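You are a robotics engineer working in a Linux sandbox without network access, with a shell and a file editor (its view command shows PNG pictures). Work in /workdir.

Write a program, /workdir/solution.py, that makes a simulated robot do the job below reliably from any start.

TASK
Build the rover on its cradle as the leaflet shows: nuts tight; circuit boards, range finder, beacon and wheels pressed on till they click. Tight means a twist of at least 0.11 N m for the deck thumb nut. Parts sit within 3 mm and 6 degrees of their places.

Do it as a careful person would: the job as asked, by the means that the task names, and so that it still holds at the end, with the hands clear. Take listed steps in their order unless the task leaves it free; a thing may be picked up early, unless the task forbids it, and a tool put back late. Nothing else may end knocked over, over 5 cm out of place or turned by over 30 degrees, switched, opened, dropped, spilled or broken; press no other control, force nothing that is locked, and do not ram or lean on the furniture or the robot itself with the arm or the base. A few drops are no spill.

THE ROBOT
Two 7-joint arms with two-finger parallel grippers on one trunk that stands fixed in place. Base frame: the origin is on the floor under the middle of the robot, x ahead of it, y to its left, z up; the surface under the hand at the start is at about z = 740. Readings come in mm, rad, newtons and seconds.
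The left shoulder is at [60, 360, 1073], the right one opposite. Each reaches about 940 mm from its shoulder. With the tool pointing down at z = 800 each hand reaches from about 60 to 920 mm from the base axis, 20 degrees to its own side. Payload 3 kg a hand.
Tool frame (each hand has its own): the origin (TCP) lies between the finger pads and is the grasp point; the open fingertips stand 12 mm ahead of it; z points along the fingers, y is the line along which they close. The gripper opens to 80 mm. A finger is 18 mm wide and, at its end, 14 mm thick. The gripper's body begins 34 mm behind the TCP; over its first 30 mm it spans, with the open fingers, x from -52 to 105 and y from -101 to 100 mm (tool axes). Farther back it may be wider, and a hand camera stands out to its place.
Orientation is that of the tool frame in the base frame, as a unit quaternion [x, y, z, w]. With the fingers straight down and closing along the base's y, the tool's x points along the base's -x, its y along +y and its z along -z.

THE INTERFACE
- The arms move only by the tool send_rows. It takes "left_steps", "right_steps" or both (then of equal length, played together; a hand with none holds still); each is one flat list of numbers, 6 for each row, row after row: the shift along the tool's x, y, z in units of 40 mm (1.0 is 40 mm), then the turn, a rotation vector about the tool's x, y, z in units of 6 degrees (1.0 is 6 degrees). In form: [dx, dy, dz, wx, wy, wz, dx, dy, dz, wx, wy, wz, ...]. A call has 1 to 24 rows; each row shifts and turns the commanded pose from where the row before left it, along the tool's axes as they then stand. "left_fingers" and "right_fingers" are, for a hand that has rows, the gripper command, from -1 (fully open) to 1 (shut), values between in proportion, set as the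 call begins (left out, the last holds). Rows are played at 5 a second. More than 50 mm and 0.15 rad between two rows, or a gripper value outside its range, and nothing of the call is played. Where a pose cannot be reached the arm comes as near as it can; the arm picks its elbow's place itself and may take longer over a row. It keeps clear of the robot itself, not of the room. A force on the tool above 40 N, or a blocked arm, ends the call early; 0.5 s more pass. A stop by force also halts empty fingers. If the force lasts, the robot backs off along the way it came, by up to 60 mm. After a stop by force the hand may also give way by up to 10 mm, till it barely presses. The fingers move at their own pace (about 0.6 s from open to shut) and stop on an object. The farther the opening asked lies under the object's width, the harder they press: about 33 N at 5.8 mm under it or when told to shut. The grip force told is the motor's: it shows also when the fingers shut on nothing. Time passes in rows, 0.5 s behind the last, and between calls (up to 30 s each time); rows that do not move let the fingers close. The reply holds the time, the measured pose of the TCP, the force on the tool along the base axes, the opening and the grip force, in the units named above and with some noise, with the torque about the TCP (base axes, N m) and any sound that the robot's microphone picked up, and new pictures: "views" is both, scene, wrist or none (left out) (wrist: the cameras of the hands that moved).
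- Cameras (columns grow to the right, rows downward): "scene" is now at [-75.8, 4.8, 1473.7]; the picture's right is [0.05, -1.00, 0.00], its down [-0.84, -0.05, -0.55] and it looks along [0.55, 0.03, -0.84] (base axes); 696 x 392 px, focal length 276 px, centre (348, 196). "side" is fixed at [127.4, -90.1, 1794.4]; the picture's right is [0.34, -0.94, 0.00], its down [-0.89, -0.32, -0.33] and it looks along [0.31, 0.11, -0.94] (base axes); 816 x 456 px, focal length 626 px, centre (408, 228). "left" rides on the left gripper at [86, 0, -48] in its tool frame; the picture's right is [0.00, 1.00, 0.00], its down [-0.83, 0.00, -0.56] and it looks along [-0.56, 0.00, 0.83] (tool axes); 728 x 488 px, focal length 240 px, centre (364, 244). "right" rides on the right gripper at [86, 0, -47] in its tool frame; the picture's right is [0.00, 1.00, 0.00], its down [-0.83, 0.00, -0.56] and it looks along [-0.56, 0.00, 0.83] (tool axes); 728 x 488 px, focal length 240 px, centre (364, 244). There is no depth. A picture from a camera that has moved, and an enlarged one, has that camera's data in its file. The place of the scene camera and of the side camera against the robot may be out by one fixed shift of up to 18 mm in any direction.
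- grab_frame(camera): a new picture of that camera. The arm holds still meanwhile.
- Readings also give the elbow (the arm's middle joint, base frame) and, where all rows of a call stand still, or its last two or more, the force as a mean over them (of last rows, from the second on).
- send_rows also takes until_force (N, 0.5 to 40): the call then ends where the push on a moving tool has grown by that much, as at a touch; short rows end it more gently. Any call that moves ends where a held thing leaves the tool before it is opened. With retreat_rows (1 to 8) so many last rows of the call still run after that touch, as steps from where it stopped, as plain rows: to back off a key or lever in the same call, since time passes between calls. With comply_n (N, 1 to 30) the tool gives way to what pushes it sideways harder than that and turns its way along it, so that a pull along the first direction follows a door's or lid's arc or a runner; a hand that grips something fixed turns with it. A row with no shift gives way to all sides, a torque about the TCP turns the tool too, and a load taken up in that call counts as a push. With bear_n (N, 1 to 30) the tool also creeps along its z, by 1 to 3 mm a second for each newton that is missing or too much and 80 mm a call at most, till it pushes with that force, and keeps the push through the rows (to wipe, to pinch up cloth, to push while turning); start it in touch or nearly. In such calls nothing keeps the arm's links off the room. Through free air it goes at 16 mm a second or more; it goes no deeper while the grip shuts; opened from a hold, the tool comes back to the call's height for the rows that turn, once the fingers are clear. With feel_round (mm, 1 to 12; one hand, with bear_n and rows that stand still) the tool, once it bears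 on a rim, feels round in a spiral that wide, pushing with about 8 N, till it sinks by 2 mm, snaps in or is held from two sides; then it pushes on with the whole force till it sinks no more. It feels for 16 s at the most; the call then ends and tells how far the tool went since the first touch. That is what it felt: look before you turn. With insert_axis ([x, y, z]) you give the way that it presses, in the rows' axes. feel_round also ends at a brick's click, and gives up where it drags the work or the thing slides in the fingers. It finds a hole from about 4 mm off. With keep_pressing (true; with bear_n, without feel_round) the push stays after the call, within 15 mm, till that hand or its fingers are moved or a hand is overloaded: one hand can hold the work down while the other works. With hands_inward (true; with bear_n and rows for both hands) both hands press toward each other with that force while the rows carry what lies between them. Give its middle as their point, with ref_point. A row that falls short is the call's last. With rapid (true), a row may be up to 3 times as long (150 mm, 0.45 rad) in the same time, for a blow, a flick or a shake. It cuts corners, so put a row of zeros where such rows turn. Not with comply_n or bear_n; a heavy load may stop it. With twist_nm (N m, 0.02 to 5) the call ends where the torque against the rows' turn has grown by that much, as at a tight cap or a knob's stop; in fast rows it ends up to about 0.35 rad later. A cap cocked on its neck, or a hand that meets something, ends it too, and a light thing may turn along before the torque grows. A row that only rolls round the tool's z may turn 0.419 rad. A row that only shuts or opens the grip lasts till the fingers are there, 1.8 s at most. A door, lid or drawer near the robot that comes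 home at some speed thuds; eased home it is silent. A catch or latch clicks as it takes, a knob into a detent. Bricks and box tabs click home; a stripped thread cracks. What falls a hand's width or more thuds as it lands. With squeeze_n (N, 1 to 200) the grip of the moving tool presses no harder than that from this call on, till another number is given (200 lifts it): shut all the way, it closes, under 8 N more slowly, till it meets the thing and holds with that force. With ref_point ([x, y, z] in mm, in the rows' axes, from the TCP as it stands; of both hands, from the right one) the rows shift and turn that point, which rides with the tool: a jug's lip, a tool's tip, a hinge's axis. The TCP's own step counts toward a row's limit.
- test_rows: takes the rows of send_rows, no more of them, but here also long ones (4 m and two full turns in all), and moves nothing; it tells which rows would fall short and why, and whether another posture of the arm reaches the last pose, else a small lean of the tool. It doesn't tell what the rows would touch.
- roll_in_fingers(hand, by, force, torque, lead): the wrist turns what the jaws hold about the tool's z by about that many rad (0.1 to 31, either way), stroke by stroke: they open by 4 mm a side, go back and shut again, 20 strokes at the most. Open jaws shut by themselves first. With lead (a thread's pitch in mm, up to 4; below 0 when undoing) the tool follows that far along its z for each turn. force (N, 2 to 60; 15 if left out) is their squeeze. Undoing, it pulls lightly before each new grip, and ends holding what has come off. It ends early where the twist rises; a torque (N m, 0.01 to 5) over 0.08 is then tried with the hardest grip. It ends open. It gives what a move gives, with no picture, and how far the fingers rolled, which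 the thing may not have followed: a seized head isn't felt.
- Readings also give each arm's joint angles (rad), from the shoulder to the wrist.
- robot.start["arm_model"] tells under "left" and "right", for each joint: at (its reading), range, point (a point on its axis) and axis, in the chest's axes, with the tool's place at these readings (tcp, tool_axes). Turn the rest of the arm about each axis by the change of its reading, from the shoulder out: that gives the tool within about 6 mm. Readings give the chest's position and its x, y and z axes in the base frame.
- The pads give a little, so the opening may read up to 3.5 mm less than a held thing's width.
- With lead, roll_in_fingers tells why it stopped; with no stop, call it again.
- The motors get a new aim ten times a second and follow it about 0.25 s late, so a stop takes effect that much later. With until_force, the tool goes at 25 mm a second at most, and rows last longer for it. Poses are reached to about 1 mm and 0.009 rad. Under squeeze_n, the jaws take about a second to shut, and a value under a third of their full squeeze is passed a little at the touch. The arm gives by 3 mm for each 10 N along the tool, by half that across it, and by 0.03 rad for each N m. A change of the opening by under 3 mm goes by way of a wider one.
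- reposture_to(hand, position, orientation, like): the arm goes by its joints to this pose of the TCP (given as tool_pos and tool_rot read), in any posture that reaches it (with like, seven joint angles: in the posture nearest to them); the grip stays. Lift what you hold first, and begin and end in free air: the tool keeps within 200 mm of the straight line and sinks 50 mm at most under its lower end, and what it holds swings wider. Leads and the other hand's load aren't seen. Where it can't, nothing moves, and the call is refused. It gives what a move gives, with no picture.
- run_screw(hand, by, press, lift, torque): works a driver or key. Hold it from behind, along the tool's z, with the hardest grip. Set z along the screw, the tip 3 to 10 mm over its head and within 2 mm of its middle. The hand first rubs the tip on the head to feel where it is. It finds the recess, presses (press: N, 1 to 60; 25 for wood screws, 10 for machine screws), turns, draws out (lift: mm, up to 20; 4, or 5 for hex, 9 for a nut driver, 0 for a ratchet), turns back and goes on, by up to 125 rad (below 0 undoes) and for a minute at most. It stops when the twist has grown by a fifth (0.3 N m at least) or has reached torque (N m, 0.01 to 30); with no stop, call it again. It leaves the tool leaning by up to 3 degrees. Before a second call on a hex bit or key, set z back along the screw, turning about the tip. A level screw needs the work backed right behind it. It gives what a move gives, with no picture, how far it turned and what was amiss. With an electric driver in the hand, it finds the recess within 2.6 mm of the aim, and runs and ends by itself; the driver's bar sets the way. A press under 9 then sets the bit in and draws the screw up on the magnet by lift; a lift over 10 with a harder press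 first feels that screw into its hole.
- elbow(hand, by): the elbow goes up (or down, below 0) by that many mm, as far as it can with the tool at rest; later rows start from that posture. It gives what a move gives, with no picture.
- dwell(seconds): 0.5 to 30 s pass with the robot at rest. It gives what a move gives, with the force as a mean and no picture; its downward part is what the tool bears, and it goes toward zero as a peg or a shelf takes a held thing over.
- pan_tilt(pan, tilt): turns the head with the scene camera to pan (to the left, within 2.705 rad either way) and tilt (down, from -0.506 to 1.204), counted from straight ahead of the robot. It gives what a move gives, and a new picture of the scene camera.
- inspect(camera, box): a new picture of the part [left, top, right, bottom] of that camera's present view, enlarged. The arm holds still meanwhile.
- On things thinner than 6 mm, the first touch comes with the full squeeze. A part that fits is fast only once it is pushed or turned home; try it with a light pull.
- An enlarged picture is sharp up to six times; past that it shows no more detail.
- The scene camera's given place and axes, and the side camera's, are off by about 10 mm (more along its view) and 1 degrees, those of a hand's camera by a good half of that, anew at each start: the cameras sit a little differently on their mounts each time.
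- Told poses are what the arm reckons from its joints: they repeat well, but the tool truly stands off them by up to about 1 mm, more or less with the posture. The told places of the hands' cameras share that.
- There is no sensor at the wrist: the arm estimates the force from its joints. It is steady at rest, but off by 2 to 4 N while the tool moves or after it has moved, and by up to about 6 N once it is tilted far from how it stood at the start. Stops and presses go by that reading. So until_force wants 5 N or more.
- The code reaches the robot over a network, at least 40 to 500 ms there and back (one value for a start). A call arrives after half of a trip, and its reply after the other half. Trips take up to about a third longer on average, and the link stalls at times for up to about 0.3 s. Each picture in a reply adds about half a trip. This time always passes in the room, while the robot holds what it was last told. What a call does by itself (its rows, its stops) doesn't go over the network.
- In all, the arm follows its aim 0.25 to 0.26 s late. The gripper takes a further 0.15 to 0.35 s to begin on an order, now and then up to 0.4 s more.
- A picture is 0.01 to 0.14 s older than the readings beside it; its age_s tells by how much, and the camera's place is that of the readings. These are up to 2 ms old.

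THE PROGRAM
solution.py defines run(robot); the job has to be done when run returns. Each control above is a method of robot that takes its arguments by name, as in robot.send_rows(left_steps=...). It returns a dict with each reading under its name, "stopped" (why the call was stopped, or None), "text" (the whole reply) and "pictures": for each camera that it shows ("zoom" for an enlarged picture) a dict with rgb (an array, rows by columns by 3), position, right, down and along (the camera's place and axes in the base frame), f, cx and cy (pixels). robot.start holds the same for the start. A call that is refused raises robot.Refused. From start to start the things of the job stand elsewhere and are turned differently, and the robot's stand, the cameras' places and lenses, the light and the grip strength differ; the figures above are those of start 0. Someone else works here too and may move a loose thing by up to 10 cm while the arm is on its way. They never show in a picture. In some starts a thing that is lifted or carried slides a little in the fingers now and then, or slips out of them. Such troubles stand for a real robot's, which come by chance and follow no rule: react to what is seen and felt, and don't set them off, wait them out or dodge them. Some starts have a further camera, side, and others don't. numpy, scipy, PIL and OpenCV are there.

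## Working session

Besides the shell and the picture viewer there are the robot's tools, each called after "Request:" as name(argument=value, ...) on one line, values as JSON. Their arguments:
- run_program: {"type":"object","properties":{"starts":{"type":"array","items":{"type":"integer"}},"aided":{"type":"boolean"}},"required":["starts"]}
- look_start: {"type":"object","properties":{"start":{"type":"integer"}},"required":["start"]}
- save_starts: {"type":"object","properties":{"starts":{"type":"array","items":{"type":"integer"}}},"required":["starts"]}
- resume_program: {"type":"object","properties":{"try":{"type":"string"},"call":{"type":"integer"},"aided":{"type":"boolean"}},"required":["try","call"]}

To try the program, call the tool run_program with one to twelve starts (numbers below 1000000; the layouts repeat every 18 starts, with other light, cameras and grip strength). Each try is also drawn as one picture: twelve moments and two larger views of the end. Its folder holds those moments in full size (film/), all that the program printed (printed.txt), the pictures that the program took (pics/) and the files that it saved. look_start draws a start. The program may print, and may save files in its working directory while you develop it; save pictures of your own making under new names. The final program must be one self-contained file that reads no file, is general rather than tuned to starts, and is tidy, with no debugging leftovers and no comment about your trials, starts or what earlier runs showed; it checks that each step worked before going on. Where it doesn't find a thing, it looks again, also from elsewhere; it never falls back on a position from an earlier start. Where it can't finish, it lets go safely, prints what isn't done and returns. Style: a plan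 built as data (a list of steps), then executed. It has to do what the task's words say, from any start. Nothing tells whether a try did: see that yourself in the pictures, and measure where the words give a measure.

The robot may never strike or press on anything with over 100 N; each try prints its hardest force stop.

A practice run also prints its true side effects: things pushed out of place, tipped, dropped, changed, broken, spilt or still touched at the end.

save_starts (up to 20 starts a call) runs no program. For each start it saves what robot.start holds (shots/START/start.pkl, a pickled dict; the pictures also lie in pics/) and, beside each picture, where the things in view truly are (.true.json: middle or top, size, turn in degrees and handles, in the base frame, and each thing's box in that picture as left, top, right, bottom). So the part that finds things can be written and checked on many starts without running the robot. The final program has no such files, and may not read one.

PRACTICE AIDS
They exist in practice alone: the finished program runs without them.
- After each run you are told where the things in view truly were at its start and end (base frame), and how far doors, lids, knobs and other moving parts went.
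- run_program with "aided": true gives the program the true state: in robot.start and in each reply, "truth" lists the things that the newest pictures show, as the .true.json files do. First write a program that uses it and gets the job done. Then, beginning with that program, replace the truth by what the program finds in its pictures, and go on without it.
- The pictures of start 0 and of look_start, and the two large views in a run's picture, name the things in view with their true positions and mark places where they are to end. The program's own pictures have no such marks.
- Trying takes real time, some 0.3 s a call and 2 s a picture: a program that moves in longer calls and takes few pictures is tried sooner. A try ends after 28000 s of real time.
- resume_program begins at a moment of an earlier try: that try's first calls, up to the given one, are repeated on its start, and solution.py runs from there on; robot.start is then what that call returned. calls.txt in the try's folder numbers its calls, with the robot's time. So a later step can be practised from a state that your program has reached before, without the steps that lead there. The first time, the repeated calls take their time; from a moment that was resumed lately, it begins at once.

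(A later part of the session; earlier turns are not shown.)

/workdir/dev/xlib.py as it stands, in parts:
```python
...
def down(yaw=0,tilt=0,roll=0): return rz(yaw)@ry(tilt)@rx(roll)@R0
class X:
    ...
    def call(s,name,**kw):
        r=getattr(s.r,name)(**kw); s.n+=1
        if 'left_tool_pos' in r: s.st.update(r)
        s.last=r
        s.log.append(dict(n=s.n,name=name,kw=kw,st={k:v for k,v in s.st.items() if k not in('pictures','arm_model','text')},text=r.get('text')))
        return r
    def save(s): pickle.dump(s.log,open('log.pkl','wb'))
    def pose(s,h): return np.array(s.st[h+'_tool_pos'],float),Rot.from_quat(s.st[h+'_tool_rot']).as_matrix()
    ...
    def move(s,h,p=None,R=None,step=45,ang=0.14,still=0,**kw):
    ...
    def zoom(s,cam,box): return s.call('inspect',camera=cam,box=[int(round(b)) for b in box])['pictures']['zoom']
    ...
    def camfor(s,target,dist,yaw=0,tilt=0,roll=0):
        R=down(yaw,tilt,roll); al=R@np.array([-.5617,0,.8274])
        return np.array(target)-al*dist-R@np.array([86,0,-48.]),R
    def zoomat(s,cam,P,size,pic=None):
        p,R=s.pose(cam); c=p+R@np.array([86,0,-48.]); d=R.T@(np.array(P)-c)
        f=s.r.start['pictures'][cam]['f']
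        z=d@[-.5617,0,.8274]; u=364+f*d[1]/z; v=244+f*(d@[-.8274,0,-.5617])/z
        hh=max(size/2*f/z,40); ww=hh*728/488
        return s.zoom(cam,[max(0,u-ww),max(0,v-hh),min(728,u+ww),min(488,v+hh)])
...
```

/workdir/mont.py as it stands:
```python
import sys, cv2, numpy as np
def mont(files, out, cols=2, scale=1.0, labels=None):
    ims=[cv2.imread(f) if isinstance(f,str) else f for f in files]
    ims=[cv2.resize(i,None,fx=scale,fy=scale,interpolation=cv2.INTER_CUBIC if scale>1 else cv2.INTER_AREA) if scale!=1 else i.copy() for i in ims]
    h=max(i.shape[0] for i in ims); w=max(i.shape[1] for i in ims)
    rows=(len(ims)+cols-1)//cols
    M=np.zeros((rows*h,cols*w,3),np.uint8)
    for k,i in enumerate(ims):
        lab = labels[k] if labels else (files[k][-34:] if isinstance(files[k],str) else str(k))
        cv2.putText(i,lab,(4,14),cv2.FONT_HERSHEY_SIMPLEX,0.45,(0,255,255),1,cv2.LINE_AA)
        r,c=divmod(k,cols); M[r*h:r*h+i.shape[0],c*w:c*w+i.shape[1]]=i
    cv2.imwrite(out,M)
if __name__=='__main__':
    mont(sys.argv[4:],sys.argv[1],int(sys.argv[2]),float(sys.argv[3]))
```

View /workdir/v/a.png

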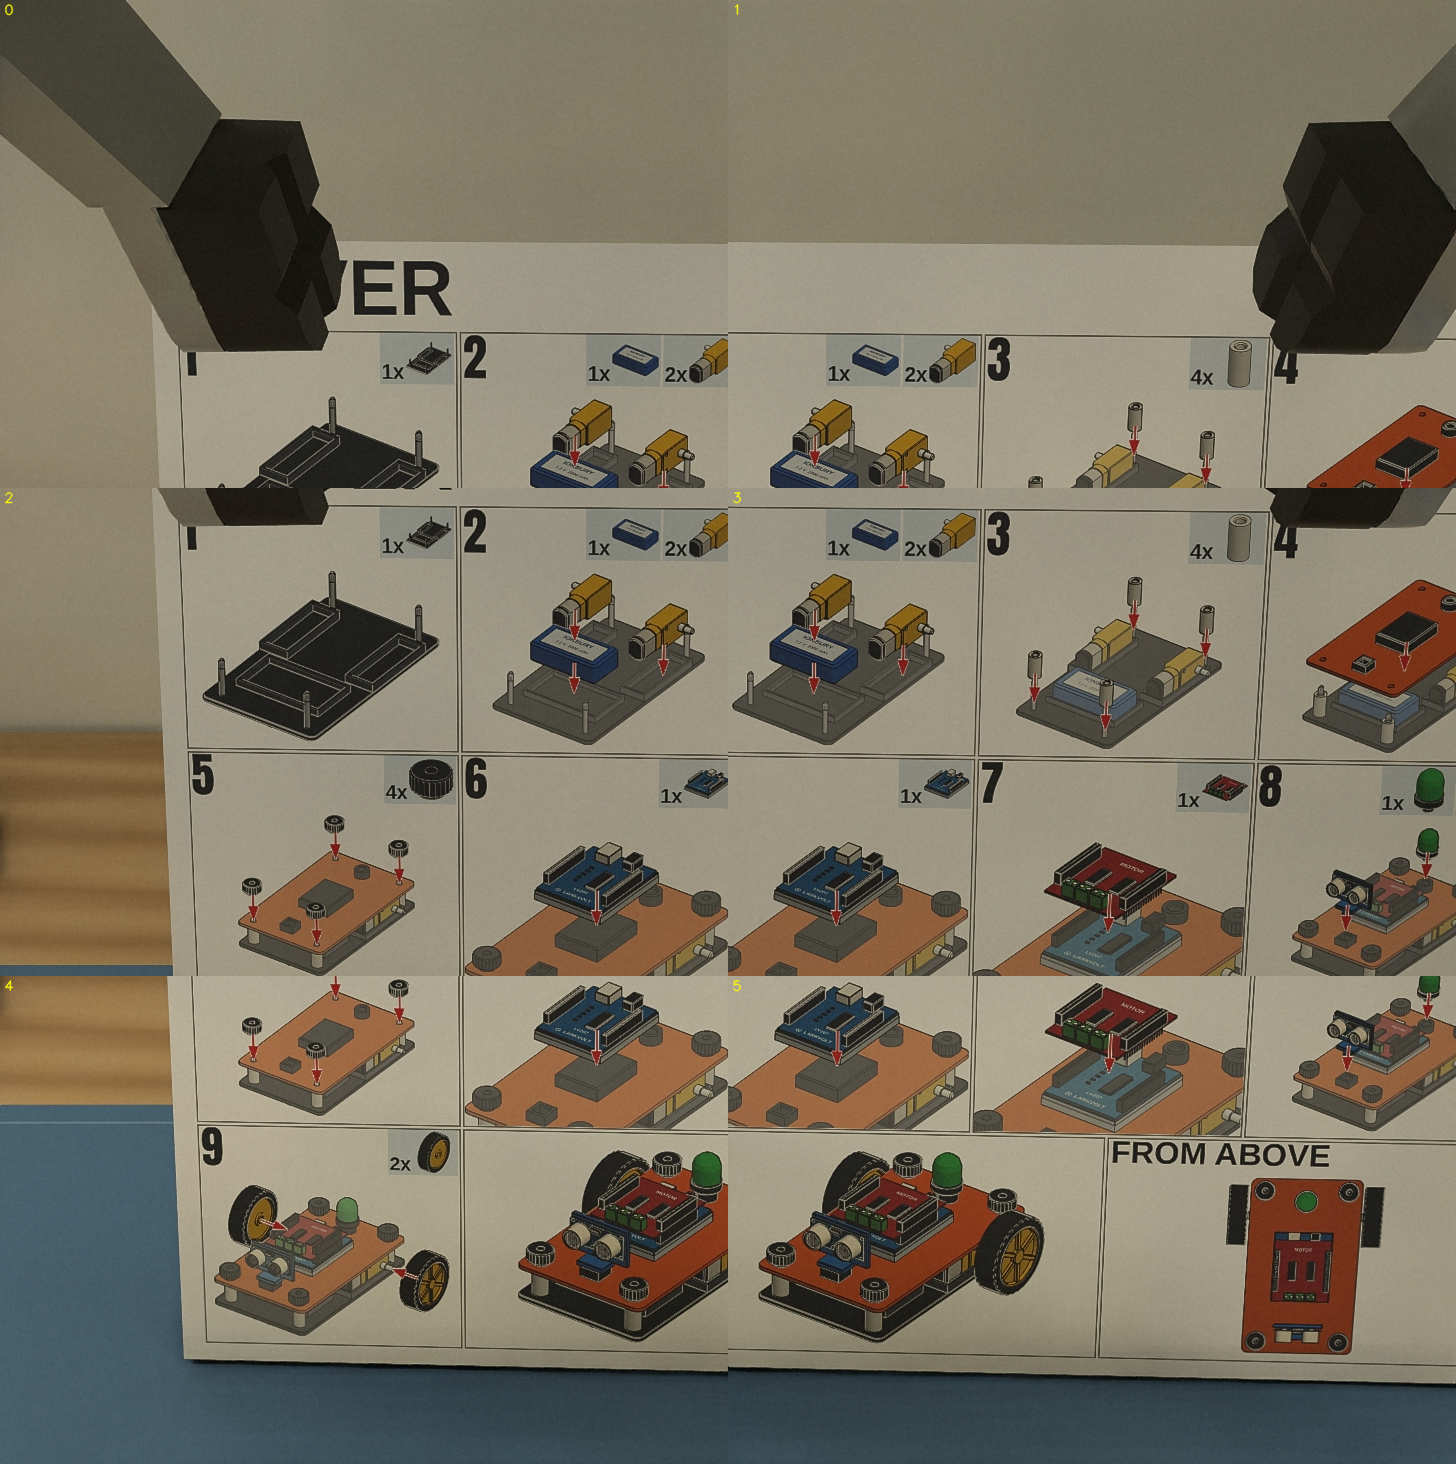

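View /workdir/v/b.png

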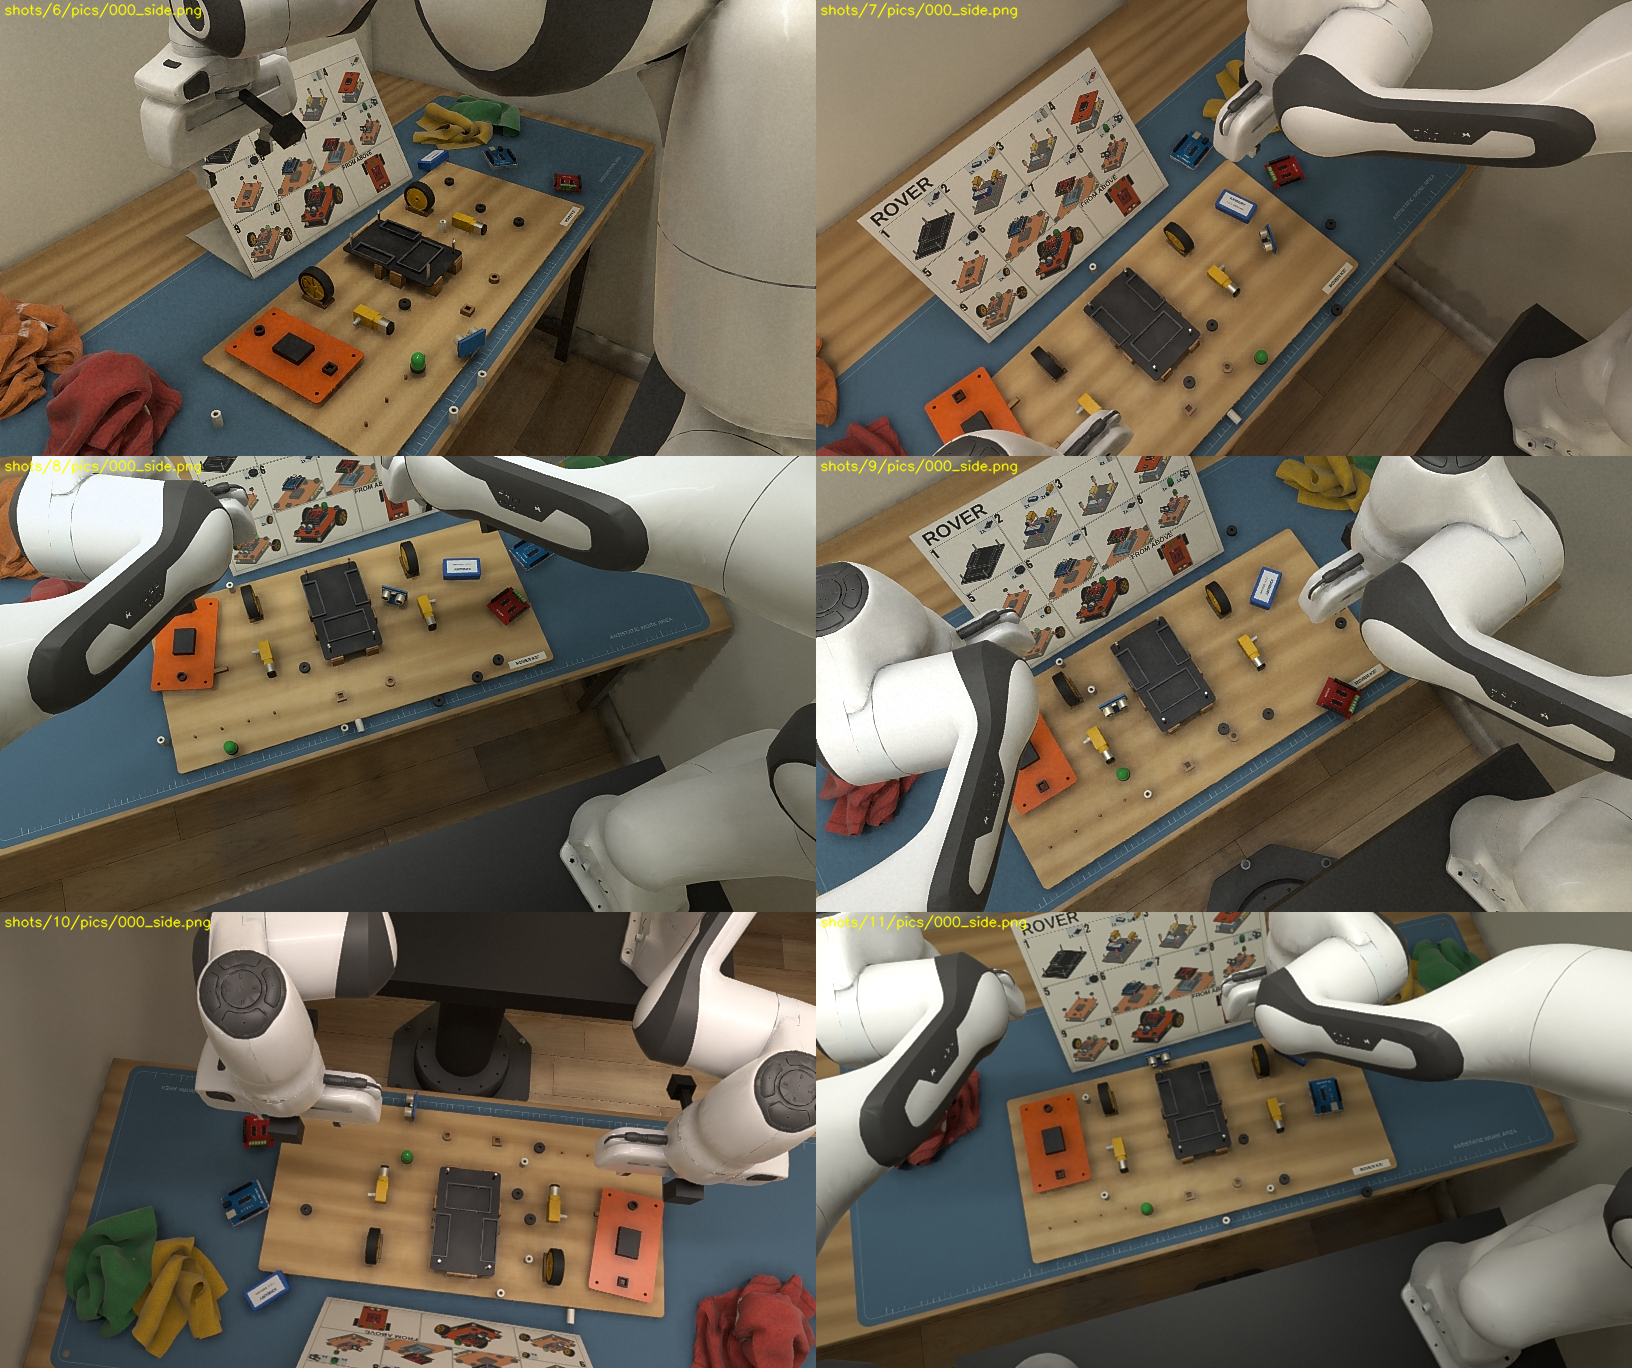

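```bash
cd /workdir; cat runs/003_start0/calls.txt; python3 mont.py v/b.png 2 1 runs/003_start0/pics/0{12,14,16,19,21,24}_zoom.png; cat runs/003_start0/pics/012_zoom.json; head -c 1500 runs/003_start0/printed.txt
```

```text
1 1.6 s send_rows
2 3.6 s send_rows
3 3.7 s grab_frame
4 3.9 s inspect
5 4.1 s inspect
6 4.3 s inspect
7 4.5 s inspect
8 4.7 s inspect
9 4.8 s inspect
10 6.9 s send_rows
11 7.1 s inspect
12 8.7 s send_rows
13 8.8 s inspect
14 11.1 s send_rows
15 11.2 s inspect
16 12.7 s send_rows
17 12.8 s inspect
18 17.0 s send_rows
19 17.1 s inspect
20 21.2 s send_rows
21 21.5 s inspect
22 23.6 s send_rows
23 23.7 s inspect
24 25.0 s pan_tilt
25 25.1 s inspect
26 25.4 s inspect
{"position": [473.6, -0.8, 1014.1], "right": [-0.0067, 1.0, -0.0057], "down": [0.9974, 0.007, 0.0715], "along": [0.0716, -0.0052, -0.9974], "f": 586.7, "cx": 359.1, "cy": 241.6, "age_s": 0.129}clock: 1.6
left_tool_pos: [490.9, 227.7, 1099.2]
left_tool_rot: [0.0, 1.0, 0.0, 0.0]
left_contact_force: [0.1, -0.9, 0.8]
left_wrist_torque: [-0.01, -0.02, 0.04]
left_gripper_width: 80.0
left_grasp_force: 0.1
left_joint angles: [0.161, -0.316, 0.126, 2.334, 0.044, 1.122, 0.264]
left_elbow: [37.9, 352.9, 1398.9]
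right_tool_pos: [519.2, -420.1, 1050.1]
right_tool_rot: [-0.001, 1.0, 0.0, 0.0]
right_contact_force: [0.1, 0.6, -0.7]
right_wrist_torque: [0.07, -0.13, -0.08]
right_gripper_width: 80.0
right_grasp_force: 0.1
right_joint angles: [-0.019, -0.229, -0.106, 2.381, -0.028, 0.988, -0.108]
right_elbow: [68.1, -368.9, 1399.1]
right joints allow a turn about the tool's z of: [2.269, -3.665]
chest position: [0.0, -0.1, 1073.1]
chest axes: [[1.0, -0.0002, 0.0], [0.0002, 1.0, 0.0001], [0.0, -0.0001, 1.0]]
head pan, tilt: [0.054, 0.991]
dict_keys(['stopped', 'text', 'clock', 'left_tool_pos', 'left_tool_rot', 'left_contact_force', 'left_wrist_torque', 'left_gripper_width', 'left_grasp_force', 'left_joint angles', 'left_elbow', 'right_tool_pos', 'right_tool_rot', 'right_contact_force', 'right_wrist_torque', 'right_gripper_width', 'right_grasp_force', 'right_joint angles', 'right_elbow', "right joints allow a turn about the tool's z of", 'chest position', 'chest axes', 'head pan, tilt', 'pictures'])
(array([-0.8, -0.1,  0.1]), array([0., 0., 0.]))
(array([ 0.34,  0.4 , -0.39]), array([ 0.04,  0.19, -0.23])) [0.291, 0.14, 0.367, 2.049, -0.394, 0.719, 0.913]
10 [523.02   0.   929.81] (ar
```

View /workdir/v/b.png

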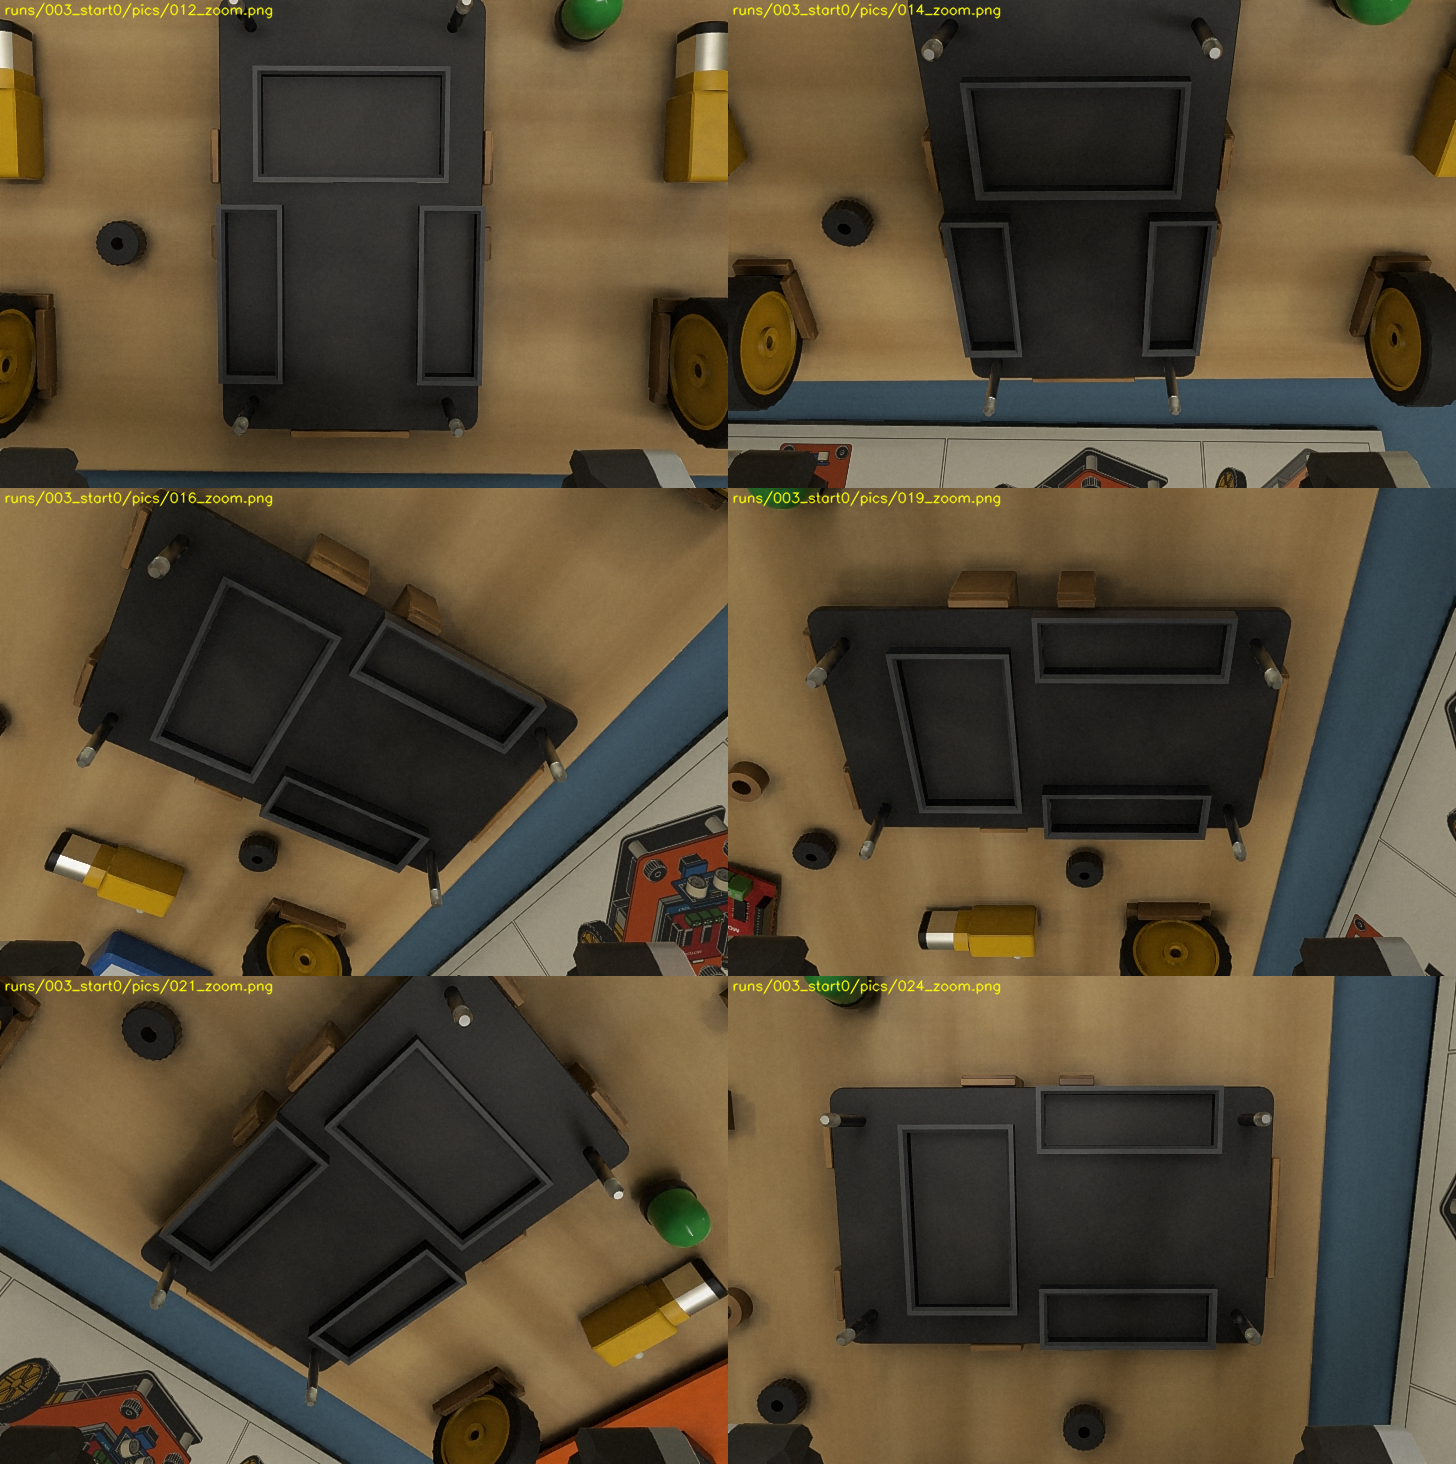

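```bash
cd /workdir/dev; cat >> xlib.py <<'EOF'
def keep(x,name,cam,pic):
    import cv2, os
    os.makedirs('my',exist_ok=True)
    cv2.imwrite(f'my/{name}.png',pic['rgb'][...,::-1])
    d={k:v for k,v in pic.items() if k!='rgb'}; d['cam']=cam; d['st']={k:v for k,v in x.st.items() if k not in('pictures','arm_model','text')}
    pickle.dump(d,open(f'my/{name}.pkl','wb'))
def orbit(x,h,name,C,size,views,safe=900):
    for i,(yaw,tilt,d) in enumerate(views):
        p,R=x.camfor(C,d,yaw,tilt)
        if i==0:
            q,_=x.pose(h); x.move(h,[q[0],q[1],max(q[2],safe)]); x.move(h,[p[0],p[1],max(p[2],safe)],R)
        x.move(h,p,R)
        if np.abs(x.err[0]).max()>3: print(name,i,x.err,x.st[h+'_joint angles'])
        keep(x,f'{name}_{h}{i}',h,x.zoomat(h,C,size))
EOF
cat > e2.py <<'EOF'
def run(robot):
    x=X(robot); np.set_printoptions(precision=2,suppress=True)
    t=time.time()
    x.move('right',[480,-450,1050])
    V=[(0,30,180),(0,0,180),(-90,0,180),(-150,0,180),(70,0,180),(0,-20,200)]
    orbit(x,'left','chassis',[490,0,775],210,[(0,30,260),(0,0,260),(-90,0,240),(-140,0,280),(60,0,260),(-90,30,240)])
    orbit(x,'left','post',[415,40,790],50,[(0,30,170),(0,0,170),(0,-20,190),(-90,-20,190)])
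    orbit(x,'left','motor',[431,156,759],80,V+[(-90,-20,200)])
    orbit(x,'left','beacon',[395,97,765],50,[(0,30,180),(0,0,180),(-90,-20,200),(-150,0,180)])
    orbit(x,'left','wheel',[540,135,780],90,[(0,30,220),(0,0,220),(-90,0,220),(-90,-20,240),(70,-20,240),(70,0,220)],950)
    orbit(x,'left','deck',[490,262,764],200,[(0,30,240),(0,0,240),(-90,0,220),(-150,0,240),(70,0,220),(-90,-20,230)])
    orbit(x,'left','spacer',[320,325,755],70,V)
    orbit(x,'left','finder',[272,366,761],65,[(0,30,180),(0,0,180),(-45,0,180),(-45,-20,200),(-135,0,180),(45,0,180),(45,-20,200),(100,0,180)])
    x.move('left',[400,420,1050],down(0))
    V=[(0,30,180),(0,0,180),(90,0,180),(150,0,180),(-70,0,180),(0,-20,200),(90,-20,200)]
    orbit(x,'right','chassis',[490,0,775],210,[(0,30,260),(0,0,260),(90,0,240),(140,0,280),(-60,0,260),(90,30,240)])
    orbit(x,'right','nut',[351,-89,754],40,[(0,30,170),(0,0,170),(90,-20,200)])
    orbit(x,'right','shield',[287,-134,753],90,V)
    orbit(x,'right','battery',[477,-234,757],90,V)
    orbit(x,'right','controller',[433,-436,749],100,V)
    orbit(x,'right','nutedge',[576,-353,750],40,[(0,30,170),(0,0,170),(90,0,200)])
    x.move('right',[480,-450,1050],down(0))
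    for h in ('left','right'):
        for g in (-1,0,0.6,1):
            x.call('send_rows',**{h+'_steps':[0]*6,h+'_fingers':g})
            keep(x,f'fing_{h}{g}',h,x.zoom(h,[180,244,548,488]))
    print(time.time()-t)
    x.save()
EOF
cat xlib.py e2.py > ../solution.py
```

```text
(no output)
```

Request:
run_program(starts=[0])

```text
start 0: the program ran to its end; ended at 223 s after 207 calls; force stops 0; side effects: pressed on wallx- with the arm or base; picture: runs/004_start0/film.png
truly, at the start (base frame, mm): gear motor middle [431.0, 156.0, 759.0], turned 87.0 degrees; gear motor middle [432.0, -155.0, 759.0], turned 93.0 degrees; battery pack middle [477.0, -234.0, 757.0], turned 169.0 degrees; deck spacer middle [319.0, 352.0, 746.0], turned -175.0 degrees; deck spacer middle [380.0, 305.0, 759.0], turned -37.0 degrees; deck spacer middle [322.0, 301.0, 759.0], turned -17.0 degrees; deck spacer middle [598.0, 347.0, 751.0], turned -179.0 degrees; rover deck middle [490.0, 262.0, 764.0], turned -90.0 degrees; deck thumb nut middle [492.0, -102.0, 754.0], turned 12.0 degrees; deck thumb nut middle [253.0, -28.0, 746.0], turned -141.0 degrees; deck thumb nut middle [576.0, -353.0, 750.0], turned -9.0 degrees; deck thumb nut middle [351.0, -89.0, 754.0], turned -149.0 degrees; rover controller middle [433.0, -436.0, 749.0], turned 55.0 degrees; motor shield middle [287.0, -134.0, 753.0], turned 159.0 degrees; range finder middle [272.0, 366.0, 761.0], turned -135.0 degrees; rover beacon middle [395.0, 97.0, 765.0], turned -116.0 degrees
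truly, at the end (base frame, mm): gear motor middle [431.0, 156.0, 759.0], turned 87.0 degrees; gear motor middle [432.0, -155.0, 759.0], turned 93.0 degrees; battery pack middle [477.0, -234.0, 757.0], turned 169.0 degrees; deck spacer middle [319.0, 352.0, 746.0], turned -175.0 degrees; deck spacer middle [380.0, 305.0, 759.0], turned -37.0 degrees; deck spacer middle [322.0, 301.0, 759.0], turned -17.0 degrees; deck spacer middle [598.0, 347.0, 751.0], turned -179.0 degrees; rover deck middle [490.0, 262.0, 764.0], turned -90.0 degrees; deck thumb nut middle [492.0, -102.0, 754.0], turned 12.0 degrees; deck thumb nut middle [253.0, -28.0, 746.0], turned -141.0 degrees; deck thumb nut middle [576.0, -353.0, 750.0], turned -9.0 degrees; deck thumb nut middle [351.0, -89.0, 754.0], turned -149.0 degrees; rover controller middle [433.0, -436.0, 749.0], turned 55.0 degrees; motor shield middle [287.0, -134.0, 753.0], turned 159.0 degrees; range finder middle [272.0, 366.0, 761.0], turned -135.0 degrees; rover beacon middle [395.0, 97.0, 765.0], turned -116.0 degrees
29, 1.728, 1.803, 2.063, -1.6, 1.841, -3.644]
shield 3 (array([3.42, 4.55, 2.07]), array([-0.09, -0.33,  4.12])) [-1.141, 1.354, 1.552, 2.813, -1.524, 1.361, -1.025]
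shield 4 (array([ 17.87, -14.09,   2.17]), array([   0.33,   -0.23, -114.01])) [-1.129, 1.299, 1.555, 2.817, -1.503, 1.309, -1.395]
shield 5 (array([77.73,  0.  ,  1.71]), array([-31.07,   1.1 , 173.17])) [-1.131, 1.3, 1.555, 2.817, -1.503, 1.309, -1.393]
shield 6 (array([12.8 , 64.93,  1.71]), array([-16.36, -15.24,  84.89])) [-1.131, 1.299, 1.555, 2.817, -1.503, 1.309, -1.393]
STOP stopped in row 5 (right hand): the arm was blocked; the commanded pose is now the measured one
battery 3 (array([-8.78, -3.85,  0.07]), array([  0.08,  -0.14, -38.65])) [-1.283, 1.011, 1.449, 2.498, -1.297, 1.059, -0.836]
STOP stopped in row 4 (right hand): the arm was blocked (forearm on something outside); the commanded pose is now the measured one
battery 4 (array([  7.77, -22.99,  -0.33]), array([   0.21,   -0.54, -158.05])) [-1.278, 1.025, 1.452, 2.499, -1.314, 1.077, -1.178]
STOP stopped in row 8 (right hand): the arm was blocked (forearm on something outside); the commanded pose is now the measured one
battery 6 (array([-28.7 ,  28.83,  -0.09]), array([  0.  ,   0.02, -39.63])) [-1.518, 0.695, 1.333, 2.733, -1.414, 0.353, 0.195]
STOP stopped in row 12 (right hand): the arm was blocked (forearm on something outside); the commanded pose is now the measured one
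controller 2 (array([-6.7 ,  5.11, -1.73]), array([ -0.41,   0.08, -16.01])) [-1.902, 0.644, 1.466, 2.704, -1.136, 0.726, -0.74]
STOP stopped in row 5 (right hand): the arm was blocked (forearm on something outside); the commanded pose is now the measured one
controller 3 (array([-14.28,  -2.55,  -0.33]), array([ -0.81,  -0.27, -53.35])) [-1.887, 0.691, 1.464, 2.683, -1.169, 0.775, -1.11]
controller 5 (array([10.03,  1.3 ,  1.01]), array([  2.23,   3.32, -12.67])) [-2.862, -0.01, 2.281, 2.852, -1.733, -0.138, 1.4]
controller 6 (array([-35.  ,  42.53,   1.01]), array([ -1.26,   2.58, -63.77])) [-2.855, -0.328, 2.183, 2.632, -1.855, -0.576, 0.862]
nutedge 0 (array([-187.11,  -88.8 ,   61.61]), array([  9.95, -40.69,  20.76])) [-2.824, -0.236, 2.363, 2.372, -2.499, -0.581, 1.777]
nutedge 1 (array([-106.11,  -66.6 ,   38.84]), array([ 2.76, -8.87, 16.58])) [-2.848, -0.328, 2.512, 2.255, -2.564, -0.574, 2.07]
nutedge 2 (array([-110.8 ,  -38.26,   12.72]), array([  8.03,  -5.1 , -69.62])) [-2.84, -0.342, 2.515, 2.236, -2.574, -0.576, 2.032]
325.3671350479126
```

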